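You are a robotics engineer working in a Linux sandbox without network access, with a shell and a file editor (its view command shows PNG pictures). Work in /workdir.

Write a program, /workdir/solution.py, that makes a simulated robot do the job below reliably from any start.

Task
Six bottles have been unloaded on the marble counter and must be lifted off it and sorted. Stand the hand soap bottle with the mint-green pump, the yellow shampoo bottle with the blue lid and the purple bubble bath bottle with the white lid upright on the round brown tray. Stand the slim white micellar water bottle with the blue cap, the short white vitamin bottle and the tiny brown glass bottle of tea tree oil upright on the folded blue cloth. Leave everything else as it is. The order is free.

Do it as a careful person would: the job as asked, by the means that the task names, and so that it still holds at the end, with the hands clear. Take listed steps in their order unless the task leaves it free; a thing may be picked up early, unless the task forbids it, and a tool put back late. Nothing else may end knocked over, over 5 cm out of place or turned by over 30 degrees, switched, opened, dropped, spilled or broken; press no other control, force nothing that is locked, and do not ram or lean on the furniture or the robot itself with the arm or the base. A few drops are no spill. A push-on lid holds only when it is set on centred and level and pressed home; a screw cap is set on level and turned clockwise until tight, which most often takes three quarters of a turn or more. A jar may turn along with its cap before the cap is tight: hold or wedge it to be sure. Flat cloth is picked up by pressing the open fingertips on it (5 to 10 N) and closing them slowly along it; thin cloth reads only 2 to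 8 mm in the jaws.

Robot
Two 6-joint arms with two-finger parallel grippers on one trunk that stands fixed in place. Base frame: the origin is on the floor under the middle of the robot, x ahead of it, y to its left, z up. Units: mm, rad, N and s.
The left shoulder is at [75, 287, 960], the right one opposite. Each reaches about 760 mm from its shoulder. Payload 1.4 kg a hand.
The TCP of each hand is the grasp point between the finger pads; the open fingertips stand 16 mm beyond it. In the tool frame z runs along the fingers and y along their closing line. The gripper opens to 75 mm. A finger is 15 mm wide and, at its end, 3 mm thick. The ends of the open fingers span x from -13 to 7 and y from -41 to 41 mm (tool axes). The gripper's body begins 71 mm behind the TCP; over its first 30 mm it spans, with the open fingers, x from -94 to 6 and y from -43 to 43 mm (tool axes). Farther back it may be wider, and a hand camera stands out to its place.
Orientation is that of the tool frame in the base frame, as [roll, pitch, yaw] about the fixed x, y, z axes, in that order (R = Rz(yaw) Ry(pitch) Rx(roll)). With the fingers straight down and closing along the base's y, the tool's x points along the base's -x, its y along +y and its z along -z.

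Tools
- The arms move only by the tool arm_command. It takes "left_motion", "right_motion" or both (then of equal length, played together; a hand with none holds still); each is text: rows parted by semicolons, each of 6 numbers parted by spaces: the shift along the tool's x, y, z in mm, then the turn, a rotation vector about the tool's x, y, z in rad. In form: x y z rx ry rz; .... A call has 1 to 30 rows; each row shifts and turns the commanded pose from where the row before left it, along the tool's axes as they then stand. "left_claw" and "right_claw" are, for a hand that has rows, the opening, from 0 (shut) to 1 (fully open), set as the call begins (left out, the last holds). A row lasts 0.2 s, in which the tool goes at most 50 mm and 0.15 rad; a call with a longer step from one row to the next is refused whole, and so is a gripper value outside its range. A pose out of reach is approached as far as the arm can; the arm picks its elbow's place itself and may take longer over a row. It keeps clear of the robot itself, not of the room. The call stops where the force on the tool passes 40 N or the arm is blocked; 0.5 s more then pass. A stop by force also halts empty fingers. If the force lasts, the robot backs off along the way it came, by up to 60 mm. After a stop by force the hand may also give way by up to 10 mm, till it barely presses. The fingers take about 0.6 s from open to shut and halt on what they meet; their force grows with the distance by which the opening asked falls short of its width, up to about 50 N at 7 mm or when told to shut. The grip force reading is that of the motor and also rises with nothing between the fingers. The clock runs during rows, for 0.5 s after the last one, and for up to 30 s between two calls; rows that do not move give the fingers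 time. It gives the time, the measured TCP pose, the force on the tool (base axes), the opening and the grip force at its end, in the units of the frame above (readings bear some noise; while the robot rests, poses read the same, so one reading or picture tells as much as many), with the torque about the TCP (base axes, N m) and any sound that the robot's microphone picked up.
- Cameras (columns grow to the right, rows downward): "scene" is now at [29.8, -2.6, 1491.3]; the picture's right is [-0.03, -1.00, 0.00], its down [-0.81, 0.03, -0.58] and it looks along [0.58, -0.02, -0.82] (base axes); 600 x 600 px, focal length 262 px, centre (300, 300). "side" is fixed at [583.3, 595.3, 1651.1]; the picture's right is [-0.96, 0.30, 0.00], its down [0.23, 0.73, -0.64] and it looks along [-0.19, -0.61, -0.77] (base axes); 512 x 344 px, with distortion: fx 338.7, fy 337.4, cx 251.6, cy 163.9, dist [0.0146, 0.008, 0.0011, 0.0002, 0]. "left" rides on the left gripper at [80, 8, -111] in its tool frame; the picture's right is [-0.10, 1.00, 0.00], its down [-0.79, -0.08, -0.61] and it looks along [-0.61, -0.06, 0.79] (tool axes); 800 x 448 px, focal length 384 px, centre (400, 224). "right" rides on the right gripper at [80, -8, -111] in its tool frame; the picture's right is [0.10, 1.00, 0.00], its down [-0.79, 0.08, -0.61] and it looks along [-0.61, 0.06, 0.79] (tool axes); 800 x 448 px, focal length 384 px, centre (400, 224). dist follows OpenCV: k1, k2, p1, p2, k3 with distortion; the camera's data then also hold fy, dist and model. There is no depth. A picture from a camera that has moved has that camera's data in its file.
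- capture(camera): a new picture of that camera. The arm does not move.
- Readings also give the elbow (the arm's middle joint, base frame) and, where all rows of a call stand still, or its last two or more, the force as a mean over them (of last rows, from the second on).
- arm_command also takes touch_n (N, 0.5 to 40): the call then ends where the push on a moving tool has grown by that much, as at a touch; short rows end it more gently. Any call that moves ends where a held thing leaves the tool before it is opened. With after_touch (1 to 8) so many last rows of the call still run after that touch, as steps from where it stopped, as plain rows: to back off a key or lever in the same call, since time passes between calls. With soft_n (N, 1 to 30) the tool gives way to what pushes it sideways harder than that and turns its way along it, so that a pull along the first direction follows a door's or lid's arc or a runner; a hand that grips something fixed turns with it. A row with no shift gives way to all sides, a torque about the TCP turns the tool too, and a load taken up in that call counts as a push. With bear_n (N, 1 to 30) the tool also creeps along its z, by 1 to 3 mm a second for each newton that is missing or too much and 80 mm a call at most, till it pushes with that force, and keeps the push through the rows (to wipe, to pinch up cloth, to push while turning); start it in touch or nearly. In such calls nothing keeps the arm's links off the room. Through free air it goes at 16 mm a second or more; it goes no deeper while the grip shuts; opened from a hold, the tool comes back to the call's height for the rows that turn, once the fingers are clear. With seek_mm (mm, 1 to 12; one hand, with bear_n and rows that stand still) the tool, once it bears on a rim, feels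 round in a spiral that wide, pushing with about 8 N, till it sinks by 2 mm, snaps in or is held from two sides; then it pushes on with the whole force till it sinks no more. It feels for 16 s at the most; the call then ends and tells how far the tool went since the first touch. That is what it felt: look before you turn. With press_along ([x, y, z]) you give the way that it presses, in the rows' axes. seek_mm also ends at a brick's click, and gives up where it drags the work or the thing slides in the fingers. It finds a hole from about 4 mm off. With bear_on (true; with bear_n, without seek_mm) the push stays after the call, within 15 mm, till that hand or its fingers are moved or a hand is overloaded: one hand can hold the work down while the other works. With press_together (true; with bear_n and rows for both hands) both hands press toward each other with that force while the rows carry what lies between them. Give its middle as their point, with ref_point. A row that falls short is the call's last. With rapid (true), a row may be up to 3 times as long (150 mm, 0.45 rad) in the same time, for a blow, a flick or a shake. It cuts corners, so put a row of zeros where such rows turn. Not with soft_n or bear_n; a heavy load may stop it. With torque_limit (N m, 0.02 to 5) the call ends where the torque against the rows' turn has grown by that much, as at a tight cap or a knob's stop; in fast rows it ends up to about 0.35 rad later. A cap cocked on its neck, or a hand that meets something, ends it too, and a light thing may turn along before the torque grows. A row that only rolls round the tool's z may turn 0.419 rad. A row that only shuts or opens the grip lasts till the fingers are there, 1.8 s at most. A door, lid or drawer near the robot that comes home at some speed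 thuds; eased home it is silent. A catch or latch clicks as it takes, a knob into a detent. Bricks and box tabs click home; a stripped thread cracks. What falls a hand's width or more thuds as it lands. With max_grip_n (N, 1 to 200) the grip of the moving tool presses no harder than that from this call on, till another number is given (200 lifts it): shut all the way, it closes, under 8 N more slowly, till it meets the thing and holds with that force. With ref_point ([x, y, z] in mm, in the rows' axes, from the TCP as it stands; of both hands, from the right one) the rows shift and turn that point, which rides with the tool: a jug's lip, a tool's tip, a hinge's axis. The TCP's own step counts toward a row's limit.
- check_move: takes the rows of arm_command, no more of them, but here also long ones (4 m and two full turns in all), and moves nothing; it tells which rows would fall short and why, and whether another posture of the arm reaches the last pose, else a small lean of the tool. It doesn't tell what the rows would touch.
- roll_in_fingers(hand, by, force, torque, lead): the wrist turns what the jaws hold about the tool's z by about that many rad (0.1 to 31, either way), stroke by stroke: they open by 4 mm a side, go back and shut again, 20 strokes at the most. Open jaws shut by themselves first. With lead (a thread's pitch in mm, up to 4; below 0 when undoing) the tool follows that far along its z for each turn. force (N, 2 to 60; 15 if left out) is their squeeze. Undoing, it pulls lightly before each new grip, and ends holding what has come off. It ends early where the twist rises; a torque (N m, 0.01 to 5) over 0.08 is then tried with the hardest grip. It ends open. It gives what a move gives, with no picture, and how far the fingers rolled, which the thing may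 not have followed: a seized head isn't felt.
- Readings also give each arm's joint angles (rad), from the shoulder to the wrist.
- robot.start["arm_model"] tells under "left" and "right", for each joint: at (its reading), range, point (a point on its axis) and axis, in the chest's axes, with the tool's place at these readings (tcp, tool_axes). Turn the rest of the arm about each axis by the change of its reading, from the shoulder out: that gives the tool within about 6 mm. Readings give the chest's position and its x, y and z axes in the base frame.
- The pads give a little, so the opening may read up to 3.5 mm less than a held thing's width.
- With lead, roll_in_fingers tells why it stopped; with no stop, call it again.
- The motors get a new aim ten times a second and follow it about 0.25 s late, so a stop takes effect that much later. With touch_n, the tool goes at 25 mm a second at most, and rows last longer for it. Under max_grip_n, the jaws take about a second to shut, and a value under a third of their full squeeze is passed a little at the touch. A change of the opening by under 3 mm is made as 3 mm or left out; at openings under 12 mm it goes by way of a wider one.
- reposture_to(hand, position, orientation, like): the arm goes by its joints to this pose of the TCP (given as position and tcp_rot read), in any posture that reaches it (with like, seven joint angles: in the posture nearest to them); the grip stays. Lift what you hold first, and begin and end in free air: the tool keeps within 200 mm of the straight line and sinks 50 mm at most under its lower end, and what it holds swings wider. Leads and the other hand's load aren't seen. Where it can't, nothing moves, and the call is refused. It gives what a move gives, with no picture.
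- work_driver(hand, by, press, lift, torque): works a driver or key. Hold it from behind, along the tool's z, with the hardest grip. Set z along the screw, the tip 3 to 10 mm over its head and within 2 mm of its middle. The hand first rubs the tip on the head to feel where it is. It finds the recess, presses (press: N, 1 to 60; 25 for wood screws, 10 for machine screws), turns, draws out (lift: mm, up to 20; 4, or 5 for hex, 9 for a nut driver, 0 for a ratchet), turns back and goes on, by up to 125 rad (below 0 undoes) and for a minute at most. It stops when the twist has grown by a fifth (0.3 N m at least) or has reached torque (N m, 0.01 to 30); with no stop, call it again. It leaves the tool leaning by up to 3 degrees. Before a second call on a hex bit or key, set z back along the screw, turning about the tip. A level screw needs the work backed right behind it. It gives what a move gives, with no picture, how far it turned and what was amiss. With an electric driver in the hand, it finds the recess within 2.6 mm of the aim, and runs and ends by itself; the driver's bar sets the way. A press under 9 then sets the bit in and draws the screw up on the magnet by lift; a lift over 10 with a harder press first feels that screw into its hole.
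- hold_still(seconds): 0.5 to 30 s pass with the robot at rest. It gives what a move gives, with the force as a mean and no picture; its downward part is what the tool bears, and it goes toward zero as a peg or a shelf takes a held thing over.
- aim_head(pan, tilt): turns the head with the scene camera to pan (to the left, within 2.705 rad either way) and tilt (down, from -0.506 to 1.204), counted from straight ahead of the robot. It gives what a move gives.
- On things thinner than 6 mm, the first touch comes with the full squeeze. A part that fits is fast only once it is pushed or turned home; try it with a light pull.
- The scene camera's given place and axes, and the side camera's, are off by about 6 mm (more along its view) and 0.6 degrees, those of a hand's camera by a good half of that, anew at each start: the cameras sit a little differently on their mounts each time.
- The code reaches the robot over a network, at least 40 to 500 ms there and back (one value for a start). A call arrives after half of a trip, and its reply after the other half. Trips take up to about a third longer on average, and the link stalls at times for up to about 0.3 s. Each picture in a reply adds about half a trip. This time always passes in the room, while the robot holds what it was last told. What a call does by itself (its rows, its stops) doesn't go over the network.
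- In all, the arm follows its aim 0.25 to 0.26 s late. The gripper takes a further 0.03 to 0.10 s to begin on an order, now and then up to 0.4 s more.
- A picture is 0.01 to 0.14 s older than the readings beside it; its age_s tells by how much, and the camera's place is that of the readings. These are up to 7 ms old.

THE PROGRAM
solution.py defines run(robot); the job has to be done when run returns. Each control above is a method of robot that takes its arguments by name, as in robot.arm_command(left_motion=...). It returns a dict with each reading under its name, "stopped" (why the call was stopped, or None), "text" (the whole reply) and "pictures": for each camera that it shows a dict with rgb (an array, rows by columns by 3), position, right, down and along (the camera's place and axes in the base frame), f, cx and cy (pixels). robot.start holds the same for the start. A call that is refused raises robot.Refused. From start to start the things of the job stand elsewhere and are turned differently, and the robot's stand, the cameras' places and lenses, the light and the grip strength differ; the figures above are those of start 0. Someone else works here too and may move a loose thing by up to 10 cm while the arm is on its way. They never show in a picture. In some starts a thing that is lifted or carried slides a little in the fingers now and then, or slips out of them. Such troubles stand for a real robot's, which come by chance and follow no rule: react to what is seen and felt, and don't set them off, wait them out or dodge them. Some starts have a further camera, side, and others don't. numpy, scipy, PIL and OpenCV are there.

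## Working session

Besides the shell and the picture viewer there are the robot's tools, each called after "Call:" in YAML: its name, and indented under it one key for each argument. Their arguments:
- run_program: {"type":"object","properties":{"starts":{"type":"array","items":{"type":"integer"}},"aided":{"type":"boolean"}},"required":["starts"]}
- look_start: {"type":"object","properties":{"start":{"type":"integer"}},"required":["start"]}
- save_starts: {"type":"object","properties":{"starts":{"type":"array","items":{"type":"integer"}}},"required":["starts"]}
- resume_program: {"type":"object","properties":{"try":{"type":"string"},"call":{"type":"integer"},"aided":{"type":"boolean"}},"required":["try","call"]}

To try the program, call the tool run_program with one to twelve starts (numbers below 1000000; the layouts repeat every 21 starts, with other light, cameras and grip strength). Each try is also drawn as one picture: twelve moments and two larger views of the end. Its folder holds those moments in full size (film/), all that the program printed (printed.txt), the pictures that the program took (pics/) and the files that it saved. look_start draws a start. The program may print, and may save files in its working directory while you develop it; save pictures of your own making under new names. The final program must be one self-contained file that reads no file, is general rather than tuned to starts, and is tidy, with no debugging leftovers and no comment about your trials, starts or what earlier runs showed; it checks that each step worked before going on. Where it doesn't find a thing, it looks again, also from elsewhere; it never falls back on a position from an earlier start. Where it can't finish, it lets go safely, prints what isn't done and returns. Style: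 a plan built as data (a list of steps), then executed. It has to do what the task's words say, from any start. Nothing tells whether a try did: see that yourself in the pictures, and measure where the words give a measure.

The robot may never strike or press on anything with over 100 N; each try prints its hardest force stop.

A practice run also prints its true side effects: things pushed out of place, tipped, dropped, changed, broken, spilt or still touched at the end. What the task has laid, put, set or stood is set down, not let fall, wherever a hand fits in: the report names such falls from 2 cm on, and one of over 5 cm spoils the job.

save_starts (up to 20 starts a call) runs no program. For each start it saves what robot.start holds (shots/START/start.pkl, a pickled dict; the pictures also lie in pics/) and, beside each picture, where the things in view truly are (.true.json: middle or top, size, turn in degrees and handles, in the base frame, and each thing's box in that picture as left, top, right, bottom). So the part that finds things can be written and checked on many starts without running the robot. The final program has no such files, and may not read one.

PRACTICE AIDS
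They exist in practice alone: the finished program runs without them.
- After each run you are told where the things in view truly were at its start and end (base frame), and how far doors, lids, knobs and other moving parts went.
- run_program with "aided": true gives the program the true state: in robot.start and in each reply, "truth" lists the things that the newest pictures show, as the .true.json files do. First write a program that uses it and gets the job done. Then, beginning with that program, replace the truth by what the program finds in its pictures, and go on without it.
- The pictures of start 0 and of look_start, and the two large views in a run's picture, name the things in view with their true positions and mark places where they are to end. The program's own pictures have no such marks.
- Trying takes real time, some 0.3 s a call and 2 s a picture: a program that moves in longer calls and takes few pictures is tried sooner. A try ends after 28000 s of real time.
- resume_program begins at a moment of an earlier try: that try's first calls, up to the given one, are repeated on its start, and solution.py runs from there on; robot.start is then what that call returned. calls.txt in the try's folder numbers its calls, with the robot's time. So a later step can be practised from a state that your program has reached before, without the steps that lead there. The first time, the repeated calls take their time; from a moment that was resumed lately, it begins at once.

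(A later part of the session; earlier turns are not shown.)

Call:
run_program:
  starts: [39,40,41,42,43,44,45,46,47,48]

```text
start 39: the program ran to its end; ended at 345 s after 282 calls; force stops 0; side effects: none; picture: runs/013_start39/film.png
truly, at the start (base frame, mm): hand soap bottle middle [570.0, -350.0, 867.0], turned -90.0 degrees; round tray top [630.0, -140.0, 804.0], turned -90.0 degrees; junior shampoo bottle middle [431.0, -414.0, 897.0], turned -72.0 degrees; bubble bath bottle middle [431.0, -229.0, 888.0], turned -127.0 degrees; oil dropper bottle middle [430.0, 50.0, 840.0], turned -90.0 degrees; folded cleaning cloth middle [611.0, 135.0, 810.0], turned 108.0 degrees; pill bottle middle [418.0, 143.0, 848.0], turned -34.0 degrees; micellar water bottle middle [519.0, 278.0, 866.0], turned -179.0 degrees; junior shampoo bottle flip lid middle [431.0, -414.0, 1000.0], turned to -0.0 degrees (shut 0.0, open 150.0); lid middle [418.0, 143.0, 890.0], turned -34.0 degrees; room lights switch middle [354.0, -598.0, 1200.0], turned to 5.0 degrees (shut -5.0, open 5.0); lid middle [430.0, 50.0, 874.0], turned -90.0 degrees; basin downlight switch middle [440.0, -598.0, 1200.0], turned to 5.0 degrees (shut -5.0, open 5.0); bubble bath bottle flip lid middle [431.0, -229.0, 980.0], turned to -0.0 degrees (shut 0.0, open 150.0); lid middle [519.0, 278.0, 927.0], turned -179.0 degrees; soap pump middle [569.0, -348.0, 976.0], slid to -0.0 (shut 0.0, open 12.0)
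truly, at the end (base frame, mm): hand soap bottle middle [581.0, -156.0, 871.0], turned -69.0 degrees; round tray top [630.0, -140.0, 804.0], turned -90.0 degrees; junior shampoo bottle middle [679.0, -180.0, 901.0], turned -45.0 degrees; bubble bath bottle middle [645.0, -81.0, 892.0], turned -117.0 degrees; oil dropper bottle middle [622.0, 89.0, 860.0], turned -66.0 degrees; folded cleaning cloth middle [614.0, 134.0, 810.0], turned 108.0 degrees; pill bottle middle [648.0, 162.0, 868.0], turned -23.0 degrees; micellar water bottle middle [570.0, 145.0, 887.0], turned 167.0 degrees; room lights switch middle [354.0, -598.0, 1200.0], turned to 5.0 degrees (shut -5.0, open 5.0); basin downlight switch middle [440.0, -598.0, 1200.0], turned to 5.0 degrees (shut -5.0, open 5.0); soap pump middle [580.0, -154.0, 980.0], slid to -0.0 (shut 0.0, open 12.0); pump collar middle [581.0, -156.0, 883.0], turned -69.0 degrees; junior shampoo bottle flip lid middle [679.0, -180.0, 1004.0], turned to -0.0 degrees (shut 0.0, open 150.0); bubble bath bottle flip lid middle [645.0, -81.0, 984.0], turned to -0.0 degrees (shut 0.0, open 150.0); right towel ring middle [298.0, -490.0, 657.0], turned to 0.0 degrees (shut 0.0, open 90.0); lid middle [570.0, 145.0, 948.0], turned 167.0 degrees
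truly, parts that move: junior shampoo bottle flip lid turns from 0 (shut) to 150 (open) degrees: -0 at the start, -0 to 0.1 on the way, -0 at the end; room lights switch turns from -5 (shut) to 5 (open) degrees: 5 at the start, 5 to 5 on the way, 5 at the end; basin downlight switch turns from -5 (shut) to 5 (open) degrees: 5 at the start, 5 to 5 on the way, 5 at the end; bubble bath bottle flip lid turns from 0 (shut) to 150 (open) degrees: -0 at the start, -0 to -0 on the way, -0 at the end; soap pump slides from 0 (shut) to 12 (open) mm: -0 at the start, -0 to -0 on the way, -0 at the end; right towel ring turns from 0 (shut) to 90 (open) degrees: 0 at the start, 0 to 0 on the way, 0 at the end; top drawer unit drawer slides from 0 (shut) to 333 (open) mm: 0 at the start, 0 to 0 on the way, 0 at the end
All six bottles stand in their places.

start 40: the program ran to its end; ended at 383 s after 289 calls; force stops 0; side effects: none; picture: runs/013_start40/film.png
truly, at the start (base frame, mm): hand soap bottle middle [570.0, -350.0, 867.0], turned -90.0 degrees; round tray top [630.0, -140.0, 804.0], turned -90.0 degrees; junior shampoo bottle middle [446.0, -311.0, 897.0], turned -97.0 degrees; bubble bath bottle middle [403.0, -74.0, 888.0], turned 22.0 degrees; oil dropper bottle middle [430.0, 50.0, 840.0], turned -90.0 degrees; folded cleaning cloth middle [615.0, 152.0, 810.0], turned -97.0 degrees; pill bottle middle [463.0, 277.0, 848.0], turned 92.0 degrees; micellar water bottle middle [521.0, 408.0, 866.0], turned -27.0 degrees; lid middle [430.0, 50.0, 874.0], turned -90.0 degrees; junior shampoo bottle flip lid middle [446.0, -311.0, 1000.0], turned to -0.0 degrees (shut 0.0, open 150.0); bubble bath bottle flip lid middle [403.0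, -74.0, 980.0], turned to -0.0 degrees (shut 0.0, open 150.0); lid middle [463.0, 277.0, 890.0], turned 92.0 degrees; basin downlight switch middle [440.0, -598.0, 1200.0], turned to 5.0 degrees (shut -5.0, open 5.0); soap pump middle [569.0, -348.0, 976.0], slid to -0.0 (shut 0.0, open 12.0); pump collar middle [570.0, -350.0, 879.0], turned -90.0 degrees; lid middle [521.0, 408.0, 927.0], turned -27.0 degrees
truly, at the end (base frame, mm): hand soap bottle middle [578.0, -156.0, 871.0], turned -69.0 degrees; round tray top [630.0, -140.0, 804.0], turned -90.0 degrees; junior shampoo bottle middle [647.0, -82.0, 901.0], turned -75.0 degrees; bubble bath bottle middle [673.0, -182.0, 892.0], turned 0.0 degrees; oil dropper bottle middle [634.0, 103.0, 860.0], turned -75.0 degrees; folded cleaning cloth middle [621.0, 150.0, 810.0], turned -98.0 degrees; pill bottle middle [660.0, 182.0, 868.0], turned 84.0 degrees; micellar water bottle middle [578.0, 160.0, 887.0], turned -56.0 degrees; basin downlight switch middle [440.0, -598.0, 1200.0], turned to 5.0 degrees (shut -5.0, open 5.0); soap pump middle [577.0, -154.0, 980.0], slid to -0.0 (shut 0.0, open 12.0); pump collar middle [578.0, -156.0, 883.0], turned -69.0 degrees; bubble bath bottle flip lid middle [673.0, -183.0, 984.0], turned to -0.0 degrees (shut 0.0, open 150.0); junior shampoo bottle flip lid middle [647.0, -82.0, 1004.0], turned to -0.0 degrees (shut 0.0, open 150.0); lid middle [578.0, 160.0, 948.0], turned -56.0 degrees; right towel ring middle [298.0, -490.0, 657.0], turned to 0.0 degrees (shut 0.0, open 90.0)
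truly, parts that move: junior shampoo bottle flip lid turns from 0 (shut) to 150 (open) degrees: -0 at the start, -0 to 0.1 on the way, -0 at the end; bubble bath bottle flip lid turns from 0 (shut) to 150 (open) degrees: -0 at the start, -0 to -0 on the way, -0 at the end; basin downlight switch turns from -5 (shut) to 5 (open) degrees: 5 at the start, 5 to 5 on the way, 5 at the end; soap pump slides from 0 (shut) to 12 (open) mm: -0 at the start, -0 to -0 on the way, -0 at the end; right towel ring turns from 0 (shut) to 90 (open) degrees: 0 at the start, 0 to 0 on the way, 0 at the end; top drawer unit drawer slides from 0 (shut) to 333 (open) mm: 0 at the start, 0 to 0 on the way, 0 at the end
All six bottles stand in their places.

start 41: the program ran to its end; ended at 356 s after 284 calls; force stops 0; side effects: none; picture: runs/013_start41/film.png
truly, at the start (base frame, mm): hand soap bottle middle [620.0, -400.0, 867.0], turned -90.0 degrees; round tray top [680.0, -190.0, 804.0], turned -90.0 degrees; junior shampoo bottle middle [431.0, -326.0, 897.0], turned -144.0 degrees; bubble bath bottle middle [450.0, -92.0, 888.0], turned -102.0 degrees; oil dropper bottle middle [480.0, 0.0, 840.0], turned -90.0 degrees; folded cleaning cloth middle [678.0, 126.0, 810.0], turned 163.0 degrees; pill bottle middle [462.0, 208.0, 848.0], turned 57.0 degrees; micellar water bottle middle [578.0, 308.0, 866.0], turned -35.0 degrees; junior shampoo bottle flip lid middle [431.0, -326.0, 1000.0], turned to -0.0 degrees (shut 0.0, open 150.0); lid middle [462.0, 208.0, 890.0], turned 57.0 degrees; bubble bath bottle flip lid middle [450.0, -92.0, 980.0], turned to -0.0 degrees (shut 0.0, open 150.0); lid middle [480.0, 0.0, 874.0], turned -90.0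 degrees; basin downlight switch middle [490.0, -648.0, 1200.0], turned to 5.0 degrees (shut -5.0, open 5.0); soap pump middle [619.0, -398.0, 976.0], slid to -0.0 (shut 0.0, open 12.0); right towel ring middle [348.0, -540.0, 657.0], turned to 0.0 degrees (shut 0.0, open 90.0); pump collar middle [620.0, -400.0, 879.0], turned -90.0 degrees
truly, at the end (base frame, mm): hand soap bottle middle [624.0, -202.0, 871.0], turned -70.0 degrees; round tray top [680.0, -190.0, 804.0], turned -90.0 degrees; junior shampoo bottle middle [702.0, -133.0, 901.0], turned -120.0 degrees; bubble bath bottle middle [722.0, -236.0, 892.0], turned -122.0 degrees; oil dropper bottle middle [690.0, 75.0, 860.0], turned -74.0 degrees; folded cleaning cloth middle [681.0, 125.0, 810.0], turned 162.0 degrees; pill bottle middle [715.0, 149.0, 868.0], turned 59.0 degrees; micellar water bottle middle [637.0, 135.0, 887.0], turned -52.0 degrees; soap pump middle [623.0, -200.0, 980.0], slid to -0.0 (shut 0.0, open 12.0); pump collar middle [624.0, -202.0, 883.0], turned -70.0 degrees; basin downlight switch middle [490.0, -648.0, 1200.0], turned to 5.0 degrees (shut -5.0, open 5.0); bubble bath bottle flip lid middle [722.0, -236.0, 984.0], turned to -0.0 degrees (shut 0.0, open 150.0); junior shampoo bottle flip lid middle [701.0, -132.0, 1004.0], turned to -0.0 degrees (shut 0.0, open 150.0)
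truly, parts that move: junior shampoo bottle flip lid turns from 0 (shut) to 150 (open) degrees: -0 at the start, -0 to -0 on the way, -0 at the end; bubble bath bottle flip lid turns from 0 (shut) to 150 (open) degrees: -0 at the start, -0 to 0.2 on the way, -0 at the end; basin downlight switch turns from -5 (shut) to 5 (open) degrees: 5 at the start, 5 to 5 on the way, 5 at the end; soap pump slides from 0 (shut) to 12 (open) mm: -0 at the start, -0 to -0 on the way, -0 at the end; right towel ring turns from 0 (shut) to 90 (open) degrees: 0 at the start, 0 to 0 on the way, 0 at the end; left linen cupboard door turns from 0 (shut) to 108 (open) degrees: 0 at the start, 0 to 0 on the way, 0 at the end; top drawer unit drawer slides from 0 (shut) to 333 (open) mm: 0 at the start, 0 to 0 on the way, 0 at the end; room lights switch turns from -5 (shut) to 5 (open) degrees: 5 at the start, 5 to 5 on the way, 5 at the end
All six bottles stand in their places.

start 42: the program ran to its end; ended at 356 s after 286 calls; force stops 0; side effects: none; picture: runs/013_start42/film.png
truly, at the start (base frame, mm): hand soap bottle middle [570.0, -350.0, 867.0], turned -90.0 degrees; round tray top [630.0, -140.0, 804.0], turned -90.0 degrees; junior shampoo bottle middle [439.0, -358.0, 897.0], turned -172.0 degrees; bubble bath bottle middle [436.0, -165.0, 888.0], turned 151.0 degrees; oil dropper bottle middle [430.0, 50.0, 840.0], turned -90.0 degrees; folded cleaning cloth middle [613.0, 137.0, 810.0], turned -63.0 degrees; pill bottle middle [439.0, 168.0, 848.0], turned -32.0 degrees; micellar water bottle middle [464.0, 378.0, 866.0], turned 175.0 degrees; junior shampoo bottle flip lid middle [439.0, -358.0, 1000.0], turned to -0.0 degrees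 (shut 0.0, open 150.0); lid middle [430.0, 50.0, 874.0], turned -90.0 degrees; lid middle [439.0, 168.0, 890.0], turned -32.0 degrees; basin downlight switch middle [440.0, -598.0, 1200.0], turned to 5.0 degrees (shut -5.0, open 5.0); bubble bath bottle flip lid middle [436.0, -165.0, 980.0], turned to -0.0 degrees (shut 0.0, open 150.0); soap pump middle [569.0, -348.0, 976.0], slid to -0.0 (shut 0.0, open 12.0); pump collar middle [570.0, -350.0, 879.0], turned -90.0 degrees; right towel ring middle [298.0, -490.0, 657.0], turned to 0.0 degrees (shut 0.0, open 90.0)
truly, at the end (base frame, mm): hand soap bottle middle [577.0, -157.0, 871.0], turned -69.0 degrees; round tray top [630.0, -140.0, 804.0], turned -90.0 degrees; junior shampoo bottle middle [672.0, -183.0, 901.0], turned -153.0 degrees; bubble bath bottle middle [647.0, -81.0, 892.0], turned 152.0 degrees; oil dropper bottle middle [634.0, 87.0, 860.0], turned -66.0 degrees; folded cleaning cloth middle [621.0, 134.0, 810.0], turned -62.0 degrees; pill bottle middle [659.0, 166.0, 868.0], turned -24.0 degrees; micellar water bottle middle [578.0, 143.0, 887.0], turned 147.0 degrees; basin downlight switch middle [440.0, -598.0, 1200.0], turned to 5.0 degrees (shut -5.0, open 5.0); soap pump middle [576.0, -155.0, 980.0], slid to -0.0 (shut 0.0, open 12.0); pump collar middle [577.0, -157.0, 883.0], turned -69.0 degrees; junior shampoo bottle flip lid middle [672.0, -183.0, 1004.0], turned to -0.0 degrees (shut 0.0, open 150.0); bubble bath bottle flip lid middle [647.0, -80.0, 984.0], turned to -0.0 degrees (shut 0.0, open 150.0); right towel ring middle [298.0, -490.0, 657.0], turned to 0.0 degrees (shut 0.0, open 90.0)
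truly, parts that move: junior shampoo bottle flip lid turns from 0 (shut) to 150 (open) degrees: -0 at the start, -0 to -0 on the way, -0 at the end; basin downlight switch turns from -5 (shut) to 5 (open) degrees: 5 at the start, 5 to 5 on the way, 5 at the end; bubble bath bottle flip lid turns from 0 (shut) to 150 (open) degrees: -0 at the start, -0 to 0.2 on the way, -0 at the end; soap pump slides from 0 (shut) to 12 (open) mm: -0 at the start, -0 to -0 on the way, -0 at the end; right towel ring turns from 0 (shut) to 90 (open) degrees: 0 at the start, 0 to 0 on the way, 0 at the end; top drawer unit drawer slides from 0 (shut) to 333 (open) mm: 0 at the start, 0 to 0 on the way, 0 at the end
All six bottles stand in their places.

start 43: the program ran to its end; ended at 433 s after 284 calls; force stops 0; side effects: none; picture: runs/013_start43/film.png
truly, at the start (base frame, mm): hand soap bottle middle [570.0, -400.0, 867.0], turned -90.0 degrees; round tray top [630.0, -190.0, 804.0], turned -90.0 degrees; junior shampoo bottle middle [430.0, -372.0, 897.0], turned 98.0 degrees; bubble bath bottle middle [424.0, -177.0, 888.0], turned 121.0 degrees; oil dropper bottle middle [430.0, 0.0, 840.0], turned -90.0 degrees; folded cleaning cloth middle [620.0, 70.0, 810.0], turned -90.0 degrees; pill bottle middle [417.0, 201.0, 848.0], turned -67.0 degrees; micellar water bottle middle [563.0, 308.0, 866.0], turned 67.0 degrees; junior shampoo bottle flip lid middle [430.0, -372.0, 1000.0], turned to -0.0 degrees (shut 0.0, open 150.0); lid middle [430.0, 0.0, 874.0], turned -90.0 degrees; lid middle [417.0, 201.0, 890.0], turned -67.0 degrees; room lights switch middle [354.0, -648.0, 1200.0], turned to 5.0 degrees (shut -5.0, open 5.0); bubble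 bath bottle flip lid middle [424.0, -177.0, 980.0], turned to -0.0 degrees (shut 0.0, open 150.0); basin downlight switch middle [440.0, -648.0, 1200.0], turned to 5.0 degrees (shut -5.0, open 5.0); soap pump middle [569.0, -398.0, 976.0], slid to -0.0 (shut 0.0, open 12.0); pump collar middle [570.0, -400.0, 879.0], turned -90.0 degrees
truly, at the end (base frame, mm): hand soap bottle middle [579.0, -203.0, 871.0], turned -68.0 degrees; round tray top [630.0, -190.0, 804.0], turned -90.0 degrees; junior shampoo bottle middle [671.0, -236.0, 901.0], turned 115.0 degrees; bubble bath bottle middle [647.0, -131.0, 892.0], turned 118.0 degrees; oil dropper bottle middle [634.0, 19.0, 860.0], turned -78.0 degrees; folded cleaning cloth middle [626.0, 68.0, 810.0], turned -91.0 degrees; pill bottle middle [590.0, 82.0, 868.0], turned -74.0 degrees; micellar water bottle middle [665.0, 94.0, 887.0], turned 28.0 degrees; soap pump middle [578.0, -202.0, 980.0], slid to -0.0 (shut 0.0, open 12.0); pump collar middle [579.0, -203.0, 883.0], turned -68.0 degrees; room lights switch middle [354.0, -648.0, 1200.0], turned to 5.0 degrees (shut -5.0, open 5.0); basin downlight switch middle [440.0, -648.0, 1200.0], turned to 5.0 degrees (shut -5.0, open 5.0); junior shampoo bottle flip lid middle [671.0, -236.0, 1004.0], turned to -0.0 degrees (shut 0.0, open 150.0); bubble bath bottle flip lid middle [647.0, -131.0, 984.0], turned to -0.0 degrees (shut 0.0, open 150.0); round tray middle [630.0, -190.0, 812.0], turned -90.0 degrees
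truly, parts that move: junior shampoo bottle flip lid turns from 0 (shut) to 150 (open) degrees: -0 at the start, -0 to 0.2 on the way, -0 at the end; room lights switch turns from -5 (shut) to 5 (open) degrees: 5 at the start, 5 to 5 on the way, 5 at the end; bubble bath bottle flip lid turns from 0 (shut) to 150 (open) degrees: -0 at the start, -0 to 0.2 on the way, -0 at the end; basin downlight switch turns from -5 (shut) to 5 (open) degrees: 5 at the start, 5 to 5 on the way, 5 at the end; soap pump slides from 0 (shut) to 12 (open) mm: -0 at the start, -0 to -0 on the way, -0 at the end; top drawer unit drawer slides from 0 (shut) to 333 (open) mm: 0 at the start, 0 to 0 on the way, 0 at the end
All six bottles stand in their places.

start 44: the program ran to its end; ended at 423 s after 282 calls; force stops 0; side effects: none; picture: runs/013_start44/film.png
truly, at the start (base frame, mm): hand soap bottle middle [570.0, -350.0, 867.0], turned -90.0 degrees; round tray top [630.0, -140.0, 804.0], turned -90.0 degrees; junior shampoo bottle middle [383.0, -238.0, 897.0], turned 13.0 degrees; bubble bath bottle middle [406.0, -50.0, 888.0], turned 178.0 degrees; oil dropper bottle middle [430.0, 50.0, 840.0], turned -90.0 degrees; folded cleaning cloth middle [624.0, 144.0, 810.0], turned 18.0 degrees; pill bottle middle [400.0, 167.0, 848.0], turned 86.0 degrees; micellar water bottle middle [448.0, 279.0, 866.0], turned -138.0 degrees; lid middle [400.0, 167.0, 890.0], turned 86.0 degrees; bubble bath bottle flip lid middle [406.0, -50.0, 980.0], turned to -0.0 degrees (shut 0.0, open 150.0); lid middle [430.0, 50.0, 874.0], turned -90.0 degrees; junior shampoo bottle flip lid middle [383.0, -238.0, 1000.0], turned to -0.0 degrees (shut 0.0, open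 150.0); lid middle [448.0, 279.0, 927.0], turned -138.0 degrees; soap pump middle [569.0, -348.0, 976.0], slid to -0.0 (shut 0.0, open 12.0); pump collar middle [570.0, -350.0, 879.0], turned -90.0 degrees; right towel ring middle [298.0, -490.0, 657.0], turned to 0.0 degrees (shut 0.0, open 90.0)
truly, at the end (base frame, mm): hand soap bottle middle [580.0, -156.0, 871.0], turned -69.0 degrees; round tray top [630.0, -140.0, 804.0], turned -90.0 degrees; junior shampoo bottle middle [651.0, -79.0, 901.0], turned 23.0 degrees; bubble bath bottle middle [681.0, -177.0, 892.0], turned 153.0 degrees; oil dropper bottle middle [644.0, 97.0, 860.0], turned -106.0 degrees; folded cleaning cloth middle [628.0, 143.0, 810.0], turned 18.0 degrees; pill bottle middle [585.0, 156.0, 868.0], turned 102.0 degrees; micellar water bottle middle [660.0, 177.0, 887.0], turned -146.0 degrees; soap pump middle [579.0, -155.0, 980.0], slid to -0.0 (shut 0.0, open 12.0); pump collar middle [580.0, -156.0, 883.0], turned -69.0 degrees; bubble bath bottle flip lid middle [681.0, -177.0, 984.0], turned to -0.0 degrees (shut 0.0, open 150.0); junior shampoo bottle flip lid middle [651.0, -80.0, 1004.0], turned to -0.0 degrees (shut 0.0, open 150.0); right towel ring middle [298.0, -490.0, 657.0], turned to 0.0 degrees (shut 0.0, open 90.0)
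truly, parts that move: bubble bath bottle flip lid turns from 0 (shut) to 150 (open) degrees: -0 at the start, -0 to 0.1 on the way, -0 at the end; junior shampoo bottle flip lid turns from 0 (shut) to 150 (open) degrees: -0 at the start, -0 to -0 on the way, -0 at the end; soap pump slides from 0 (shut) to 12 (open) mm: -0 at the start, -0 to -0 on the way, -0 at the end; right towel ring turns from 0 (shut) to 90 (open) degrees: 0 at the start, 0 to 0 on the way, 0 at the end; left linen cupboard door turns from 0 (shut) to 108 (open) degrees: 0 at the start, 0 to 0 on the way, 0 at the end; top drawer unit drawer slides from 0 (shut) to 333 (open) mm: 0 at the start, 0 to 0 on the way, 0 at the end
All six bottles stand in their places.

start 45: the program ran to its end; ended at 415 s after 327 calls; force stops 0; side effects: none; picture: runs/013_start45/film.png
truly, at the start (base frame, mm): hand soap bottle middle [620.0, -300.0, 867.0], turned -90.0 degrees; round tray top [680.0, -90.0, 804.0], turned -90.0 degrees; junior shampoo bottle middle [535.0, -334.0, 897.0], turned -93.0 degrees; bubble bath bottle middle [456.0, -77.0, 888.0], turned -64.0 degrees; oil dropper bottle middle [480.0, 100.0, 840.0], turned -90.0 degrees; folded cleaning cloth middle [689.0, 177.0, 810.0], turned 7.0 degrees; pill bottle middle [475.0, 217.0, 848.0], turned 93.0 degrees; micellar water bottle middle [603.0, 482.0, 866.0], turned 71.0 degrees; lid middle [475.0, 217.0, 890.0], turned 93.0 degrees; lid middle [480.0, 100.0, 874.0], turned -90.0 degrees; junior shampoo bottle flip lid middle [535.0, -334.0, 1000.0], turned to -0.0 degrees (shut 0.0, open 150.0); bubble bath bottle flip lid middle [456.0, -77.0, 980.0], turned to -0.0 degrees (shut 0.0, open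 150.0); basin downlight switch middle [490.0, -548.0, 1200.0], turned to 5.0 degrees (shut -5.0, open 5.0); right towel ring middle [348.0, -440.0, 657.0], turned to 0.0 degrees (shut 0.0, open 90.0); soap pump middle [619.0, -298.0, 976.0], slid to -0.0 (shut 0.0, open 12.0); pump collar middle [620.0, -300.0, 879.0], turned -90.0 degrees
truly, at the end (base frame, mm): hand soap bottle middle [625.0, -112.0, 871.0], turned -72.0 degrees; round tray top [680.0, -90.0, 804.0], turned -90.0 degrees; junior shampoo bottle middle [721.0, -132.0, 901.0], turned -95.0 degrees; bubble bath bottle middle [686.0, -28.0, 892.0], turned -75.0 degrees; oil dropper bottle middle [710.0, 131.0, 860.0], turned -80.0 degrees; folded cleaning cloth middle [693.0, 176.0, 810.0], turned 6.0 degrees; pill bottle middle [727.0, 206.0, 868.0], turned 97.0 degrees; micellar water bottle middle [653.0, 189.0, 887.0], turned 38.0 degrees; basin downlight switch middle [490.0, -548.0, 1200.0], turned to 5.0 degrees (shut -5.0, open 5.0); soap pump middle [624.0, -111.0, 980.0], slid to -0.0 (shut 0.0, open 12.0); pump collar middle [625.0, -112.0, 883.0], turned -72.0 degrees; right towel ring middle [348.0, -440.0, 657.0], turned to 0.0 degrees (shut 0.0, open 90.0)
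truly, parts that move: junior shampoo bottle flip lid turns from 0 (shut) to 150 (open) degrees: -0 at the start, -0 to 0.2 on the way, -0 at the end; bubble bath bottle flip lid turns from 0 (shut) to 150 (open) degrees: -0 at the start, -0 to 0.2 on the way, -0 at the end; basin downlight switch turns from -5 (shut) to 5 (open) degrees: 5 at the start, 5 to 5 on the way, 5 at the end; right towel ring turns from 0 (shut) to 90 (open) degrees: 0 at the start, 0 to 0 on the way, 0 at the end; soap pump slides from 0 (shut) to 12 (open) mm: -0 at the start, -0 to -0 on the way, -0 at the end; left linen cupboard door turns from 0 (shut) to 108 (open) degrees: 0 at the start, 0 to 0 on the way, 0 at the end; top drawer unit drawer slides from 0 (shut) to 333 (open) mm: 0 at the start, 0 to 0 on the way, 0 at the end; left towel ring turns from 0 (shut) to 90 (open) degrees: 0 at the start, 0 to 0 on the way, 0 at the end
lift (shampoo) failed: the right arm was stopped: stopped in row 6 (right hand): the held thing left the tool; the commanded pose is now the measured one
All six bottles stand in their places.

start 46: the program ran to its end; ended at 430 s after 287 calls; force stops 0; side effects: none; picture: runs/013_start46/film.png
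truly, at the start (base frame, mm): hand soap bottle middle [570.0, -400.0, 867.0], turned -90.0 degrees; round tray top [630.0, -190.0, 804.0], turned -90.0 degrees; junior shampoo bottle middle [404.0, -417.0, 897.0], turned -127.0 degrees; bubble bath bottle middle [432.0, -258.0, 888.0], turned 47.0 degrees; oil dropper bottle middle [430.0, 0.0, 840.0], turned -90.0 degrees; folded cleaning cloth middle [641.0, 166.0, 810.0], turned -13.0 degrees; pill bottle middle [401.0, 143.0, 848.0], turned -91.0 degrees; micellar water bottle middle [488.0, 210.0, 866.0], turned -105.0 degrees; junior shampoo bottle flip lid middle [404.0, -417.0, 1000.0], turned to -0.0 degrees (shut 0.0, open 150.0); lid middle [401.0, 143.0, 890.0], turned -91.0 degrees; lid middle [430.0, 0.0, 874.0], turned -90.0 degrees; room lights switch middle [354.0, -648.0, 1200.0], turned to 5.0 degrees (shut -5.0, open 5.0); lid middle [488.0, 210.0, 927.0], turned -105.0 degrees; bubble bath bottle flip lid middle [432.0, -258.0, 980.0], turned to -0.0 degrees (shut 0.0, open 150.0); basin downlight switch middle [440.0, -648.0, 1200.0], turned to 5.0 degrees (shut -5.0, open 5.0); soap pump middle [570.0, -398.0, 976.0], slid to -0.0 (shut 0.0, open 12.0)
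truly, at the end (base frame, mm): hand soap bottle middle [580.0, -200.0, 871.0], turned -68.0 degrees; round tray top [630.0, -190.0, 804.0], turned -90.0 degrees; junior shampoo bottle middle [678.0, -238.0, 901.0], turned -103.0 degrees; bubble bath bottle middle [657.0, -137.0, 892.0], turned 57.0 degrees; oil dropper bottle middle [668.0, 120.0, 860.0], turned -48.0 degrees; folded cleaning cloth middle [647.0, 164.0, 810.0], turned -11.0 degrees; pill bottle middle [610.0, 173.0, 868.0], turned -80.0 degrees; micellar water bottle middle [683.0, 200.0, 887.0], turned -80.0 degrees; soap pump middle [578.0, -199.0, 980.0], slid to -0.0 (shut 0.0, open 12.0); pump collar middle [580.0, -200.0, 883.0], turned -68.0 degrees; room lights switch middle [354.0, -648.0, 1200.0], turned to 5.0 degrees (shut -5.0, open 5.0); basin downlight switch middle [440.0, -648.0, 1200.0], turned to 5.0 degrees (shut -5.0, open 5.0); junior shampoo bottle flip lid middle [678.0, -238.0, 1004.0], turned to -0.0 degrees (shut 0.0, open 150.0); bubble bath bottle flip lid middle [657.0, -137.0, 984.0], turned to -0.0 degrees (shut 0.0, open 150.0); round tray middle [630.0, -190.0, 812.0], turned -90.0 degrees
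truly, parts that move: junior shampoo bottle flip lid turns from 0 (shut) to 150 (open) degrees: -0 at the start, -0 to 0.2 on the way, -0 at the end; room lights switch turns from -5 (shut) to 5 (open) degrees: 5 at the start, 5 to 5 on the way, 5 at the end; bubble bath bottle flip lid turns from 0 (shut) to 150 (open) degrees: -0 at the start, -0 to -0 on the way, -0 at the end; basin downlight switch turns from -5 (shut) to 5 (open) degrees: 5 at the start, 5 to 5 on the way, 5 at the end; soap pump slides from 0 (shut) to 12 (open) mm: -0 at the start, -0 to -0 on the way, -0 at the end; right towel ring turns from 0 (shut) to 90 (open) degrees: 0 at the start, 0 to 0 on the way, 0 at the end; top drawer unit drawer slides from 0 (shut) to 333 (open) mm: 0 at the start, 0 to 0 on the way, 0 at the end
All six bottles stand in their places.

start 47: the program ran to its end; ended at 332 s after 284 calls; force stops 0; side effects: none; picture: runs/013_start47/film.png
truly, at the start (base frame, mm): hand soap bottle middle [570.0, -300.0, 867.0], turned -90.0 degrees; round tray top [630.0, -90.0, 804.0], turned -90.0 degrees; junior shampoo bottle middle [441.0, -279.0, 897.0], turned -19.0 degrees; bubble bath bottle middle [437.0, 27.0, 888.0], turned -77.0 degrees; oil dropper bottle middle [430.0, 100.0, 840.0], turned -90.0 degrees; folded cleaning cloth middle [627.0, 170.0, 810.0], turned -94.0 degrees; pill bottle middle [400.0, 177.0, 848.0], turned 49.0 degrees; micellar water bottle middle [569.0, 336.0, 866.0], turned 51.0 degrees; lid middle [400.0, 177.0, 890.0], turned 49.0 degrees; bubble bath bottle flip lid middle [437.0, 27.0, 980.0], turned to -0.0 degrees (shut 0.0, open 150.0); lid middle [430.0, 100.0, 874.0], turned -90.0 degrees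; room lights switch middle [354.0, -548.0, 1200.0], turned to 5.0 degrees (shut -5.0, open 5.0); junior shampoo bottle flip lid middle [441.0, -279.0, 1000.0], turned to -0.0 degrees (shut 0.0, open 150.0); basin downlight switch middle [440.0, -548.0, 1200.0], turned to 5.0 degrees (shut -5.0, open 5.0); soap pump middle [569.0, -298.0, 976.0], slid to -0.0 (shut 0.0, open 12.0); lid middle [569.0, 336.0, 927.0], turned 51.0 degrees
truly, at the end (base frame, mm): hand soap bottle middle [580.0, -113.0, 871.0], turned -70.0 degrees; round tray top [630.0, -90.0, 804.0], turned -90.0 degrees; junior shampoo bottle middle [644.0, -32.0, 901.0], turned 2.0 degrees; bubble bath bottle middle [679.0, -128.0, 892.0], turned -103.0 degrees; oil dropper bottle middle [654.0, 124.0, 860.0], turned -69.0 degrees; folded cleaning cloth middle [640.0, 168.0, 810.0], turned -91.0 degrees; pill bottle middle [674.0, 200.0, 868.0], turned 75.0 degrees; micellar water bottle middle [599.0, 176.0, 887.0], turned 34.0 degrees; room lights switch middle [354.0, -548.0, 1200.0], turned to 5.0 degrees (shut -5.0, open 5.0); basin downlight switch middle [440.0, -548.0, 1200.0], turned to 5.0 degrees (shut -5.0, open 5.0); soap pump middle [579.0, -111.0, 980.0], slid to -0.0 (shut 0.0, open 12.0); pump collar middle [580.0, -113.0, 883.0], turned -70.0 degrees; right towel ring middle [298.0, -440.0, 657.0], turned to 0.0 degrees (shut 0.0, open 90.0); bubble bath bottle flip lid middle [679.0, -128.0, 984.0], turned to -0.0 degrees (shut 0.0, open 150.0); lid middle [599.0, 176.0, 948.0], turned 34.0 degrees
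truly, parts that move: bubble bath bottle flip lid turns from 0 (shut) to 150 (open) degrees: -0 at the start, -0 to 0.1 on the way, -0 at the end; room lights switch turns from -5 (shut) to 5 (open) degrees: 5 at the start, 5 to 5 on the way, 5 at the end; junior shampoo bottle flip lid turns from 0 (shut) to 150 (open) degrees: -0 at the start, -0 to -0 on the way, -0 at the end; basin downlight switch turns from -5 (shut) to 5 (open) degrees: 5 at the start, 5 to 5 on the way, 5 at the end; soap pump slides from 0 (shut) to 12 (open) mm: -0 at the start, -0 to -0 on the way, -0 at the end; right towel ring turns from 0 (shut) to 90 (open) degrees: 0 at the start, 0 to 0 on the way, 0 at the end; top drawer unit drawer slides from 0 (shut) to 333 (open) mm: 0 at the start, 0 to 0 on the way, 0 at the end
All six bottles stand in their places.

start 48: the program ran to its end; ended at 362 s after 282 calls; force stops 0; side effects: none; picture: runs/013_start48/film.png
truly, at the start (base frame, mm): hand soap bottle middle [570.0, -350.0, 867.0], turned -90.0 degrees; round tray top [630.0, -140.0, 804.0], turned -90.0 degrees; junior shampoo bottle middle [457.0, -337.0, 897.0], turned -141.0 degrees; bubble bath bottle middle [414.0, -170.0, 888.0], turned 161.0 degrees; oil dropper bottle middle [430.0, 50.0, 840.0], turned -90.0 degrees; folded cleaning cloth middle [626.0, 207.0, 810.0], turned 144.0 degrees; pill bottle middle [407.0, 233.0, 848.0], turned -31.0 degrees; micellar water bottle middle [497.0, 376.0, 866.0], turned 135.0 degrees; lid middle [407.0, 233.0, 890.0], turned -31.0 degrees; junior shampoo bottle flip lid middle [457.0, -337.0, 1000.0], turned to -0.0 degrees (shut 0.0, open 150.0); lid middle [430.0, 50.0, 874.0], turned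 -90.0 degrees; basin downlight switch middle [440.0, -598.0, 1200.0], turned to 5.0 degrees (shut -5.0, open 5.0); lid middle [497.0, 376.0, 927.0], turned 135.0 degrees; bubble bath bottle flip lid middle [414.0, -170.0, 980.0], turned to -0.0 degrees (shut 0.0, open 150.0); soap pump middle [569.0, -348.0, 976.0], slid to -0.0 (shut 0.0, open 12.0); pump collar middle [570.0, -350.0, 879.0], turned -90.0 degrees
truly, at the end (base frame, mm): hand soap bottle middle [578.0, -158.0, 871.0], turned -69.0 degrees; round tray top [630.0, -140.0, 804.0], turned -90.0 degrees; junior shampoo bottle middle [678.0, -184.0, 901.0], turned -125.0 degrees; bubble bath bottle middle [648.0, -80.0, 892.0], turned 161.0 degrees; oil dropper bottle middle [657.0, 239.0, 860.0], turned -71.0 degrees; folded cleaning cloth middle [630.0, 206.0, 810.0], turned 144.0 degrees; pill bottle middle [585.0, 210.0, 868.0], turned -19.0 degrees; micellar water bottle middle [641.0, 162.0, 887.0], turned 132.0 degrees; soap pump middle [577.0, -156.0, 980.0], slid to -0.0 (shut 0.0, open 12.0); basin downlight switch middle [440.0, -598.0, 1200.0], turned to 5.0 degrees (shut -5.0, open 5.0); pump collar middle [578.0, -158.0, 883.0], turned -69.0 degrees; junior shampoo bottle flip lid middle [677.0, -184.0, 1004.0], turned to -0.0 degrees (shut 0.0, open 150.0); lid middle [585.0, 210.0, 911.0], turned -19.0 degrees; bubble bath bottle flip lid middle [648.0, -79.0, 984.0], turned to -0.0 degrees (shut 0.0, open 150.0); right towel ring middle [298.0, -490.0, 657.0], turned to 0.0 degrees (shut 0.0, open 90.0)
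truly, parts that move: junior shampoo bottle flip lid turns from 0 (shut) to 150 (open) degrees: -0 at the start, -0 to 0.1 on the way, -0 at the end; basin downlight switch turns from -5 (shut) to 5 (open) degrees: 5 at the start, 5 to 5 on the way, 5 at the end; bubble bath bottle flip lid turns from 0 (shut) to 150 (open) degrees: -0 at the start, -0 to -0 on the way, -0 at the end; soap pump slides from 0 (shut) to 12 (open) mm: -0 at the start, -0 to -0 on the way, -0 at the end; right towel ring turns from 0 (shut) to 90 (open) degrees: 0 at the start, 0 to 0 on the way, 0 at the end; top drawer unit drawer slides from 0 (shut) to 333 (open) mm: 0 at the start, 0 to 0 on the way, 0 at the end
All six bottles stand in their places.
```

```bash
cd /workdir; cp -r src src_v3; for d in runs/013*; do echo == $d; grep -E '!|PRINT [^A]|search|Trace|hold still|slide ([4-9]|[1-9][0-9])\.|like 0\.[0-3]' $d/out.txt | cut -c1-170; grep 'down in' $d/out.txt | awk '{printf "%s@%s ",$3,$5}'; echo; done; ls runs/013_start47 runs/013_start47/film
```

```text
== runs/013_start39
7@2.2 7@0.9 9@-2.9 6@2.0 7@0.1 8@-0.4 
== runs/013_start40
8@1.5 8@-0.0 8@-0.6 6@1.8 8@-0.1 7@0.0 
== runs/013_start41
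7@3.5 7@1.0 9@-1.7 7@2.2 6@0.2 6@0.7 
== runs/013_start42
  9 survey from (right hand) 2.5s sha= bub= soa! mic~ oil~ vit~ tra= clo=
 11 survey from (right hand) 1.6s sha= bub= soa! mic= oil= vit= tra= clo=
 13 survey from (right hand) 1.2s sha~ bub= soa! mic~ oil= vit= tra= clo=
 16 search from (right hand) 0.7s sha= bub~ soa= mic~ oil~ vit~ tra= clo~
6@3.6 8@0.5 9@-2.5 7@1.2 7@0.3 7@-0.2 
== runs/013_start43
 16 search from (right hand) 0.9s sha= bub~ soa= mic~ oil~ vit~ tra= clo~
6@2.8 6@1.7 9@-2.9 7@1.6 7@0.3 7@-0.5 
== runs/013_start44
8@1.9 8@0.4 9@-2.4 6@1.2 7@0.2 7@-0.3 
== runs/013_start45
 40 carry (bubble)         0.2s sha~ bub? soa~ mic~ oil~ vit~ tra~ clo~ tip 0 like 0.67 slide 9.0 open 38.0 foot 36
 46 carry (bubble)         0.2s sha~ bub? soa~ mic~ oil~ vit~ tra~ clo~ tip 3 like 0.68 slide 10.0 open 38.0 foot 45
PRINT lift (shampoo) failed: the right arm was stopped: stopped in row 6 (right hand): the held thing left the tool; the commanded pose is now the measured one
8@0.4 8@1.0 8@-0.5 7@2.9 7@0.3 8@-0.6 
== runs/013_start46
9@4.1 7@2.0 9@-2.2 7@1.0 7@0.3 7@1.2 
== runs/013_start47
7@2.8 10@-1.5 9@-0.9 7@1.2 7@1.7 8@-0.9 
== runs/013_start48
 16 search from (right hand) 0.7s sha= bub~ soa= mic~ oil~ vit~ tra= clo~
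7@1.6 7@1.0 9@-2.9 7@0.8 7@-0.4 7@0.4 
runs/013_start47:
calls.txt
film
film.png
log.pkl
out.txt
pics
printed.txt
solution.py

runs/013_start47/film:
00_0s.png
01_27s.png
02_54s.png
03_67s.png
04_89s.png
05_107s.png
06_137s.png
07_159s.png
08_190s.png
09_225s.png
10_296s.png
11_332s.png
```

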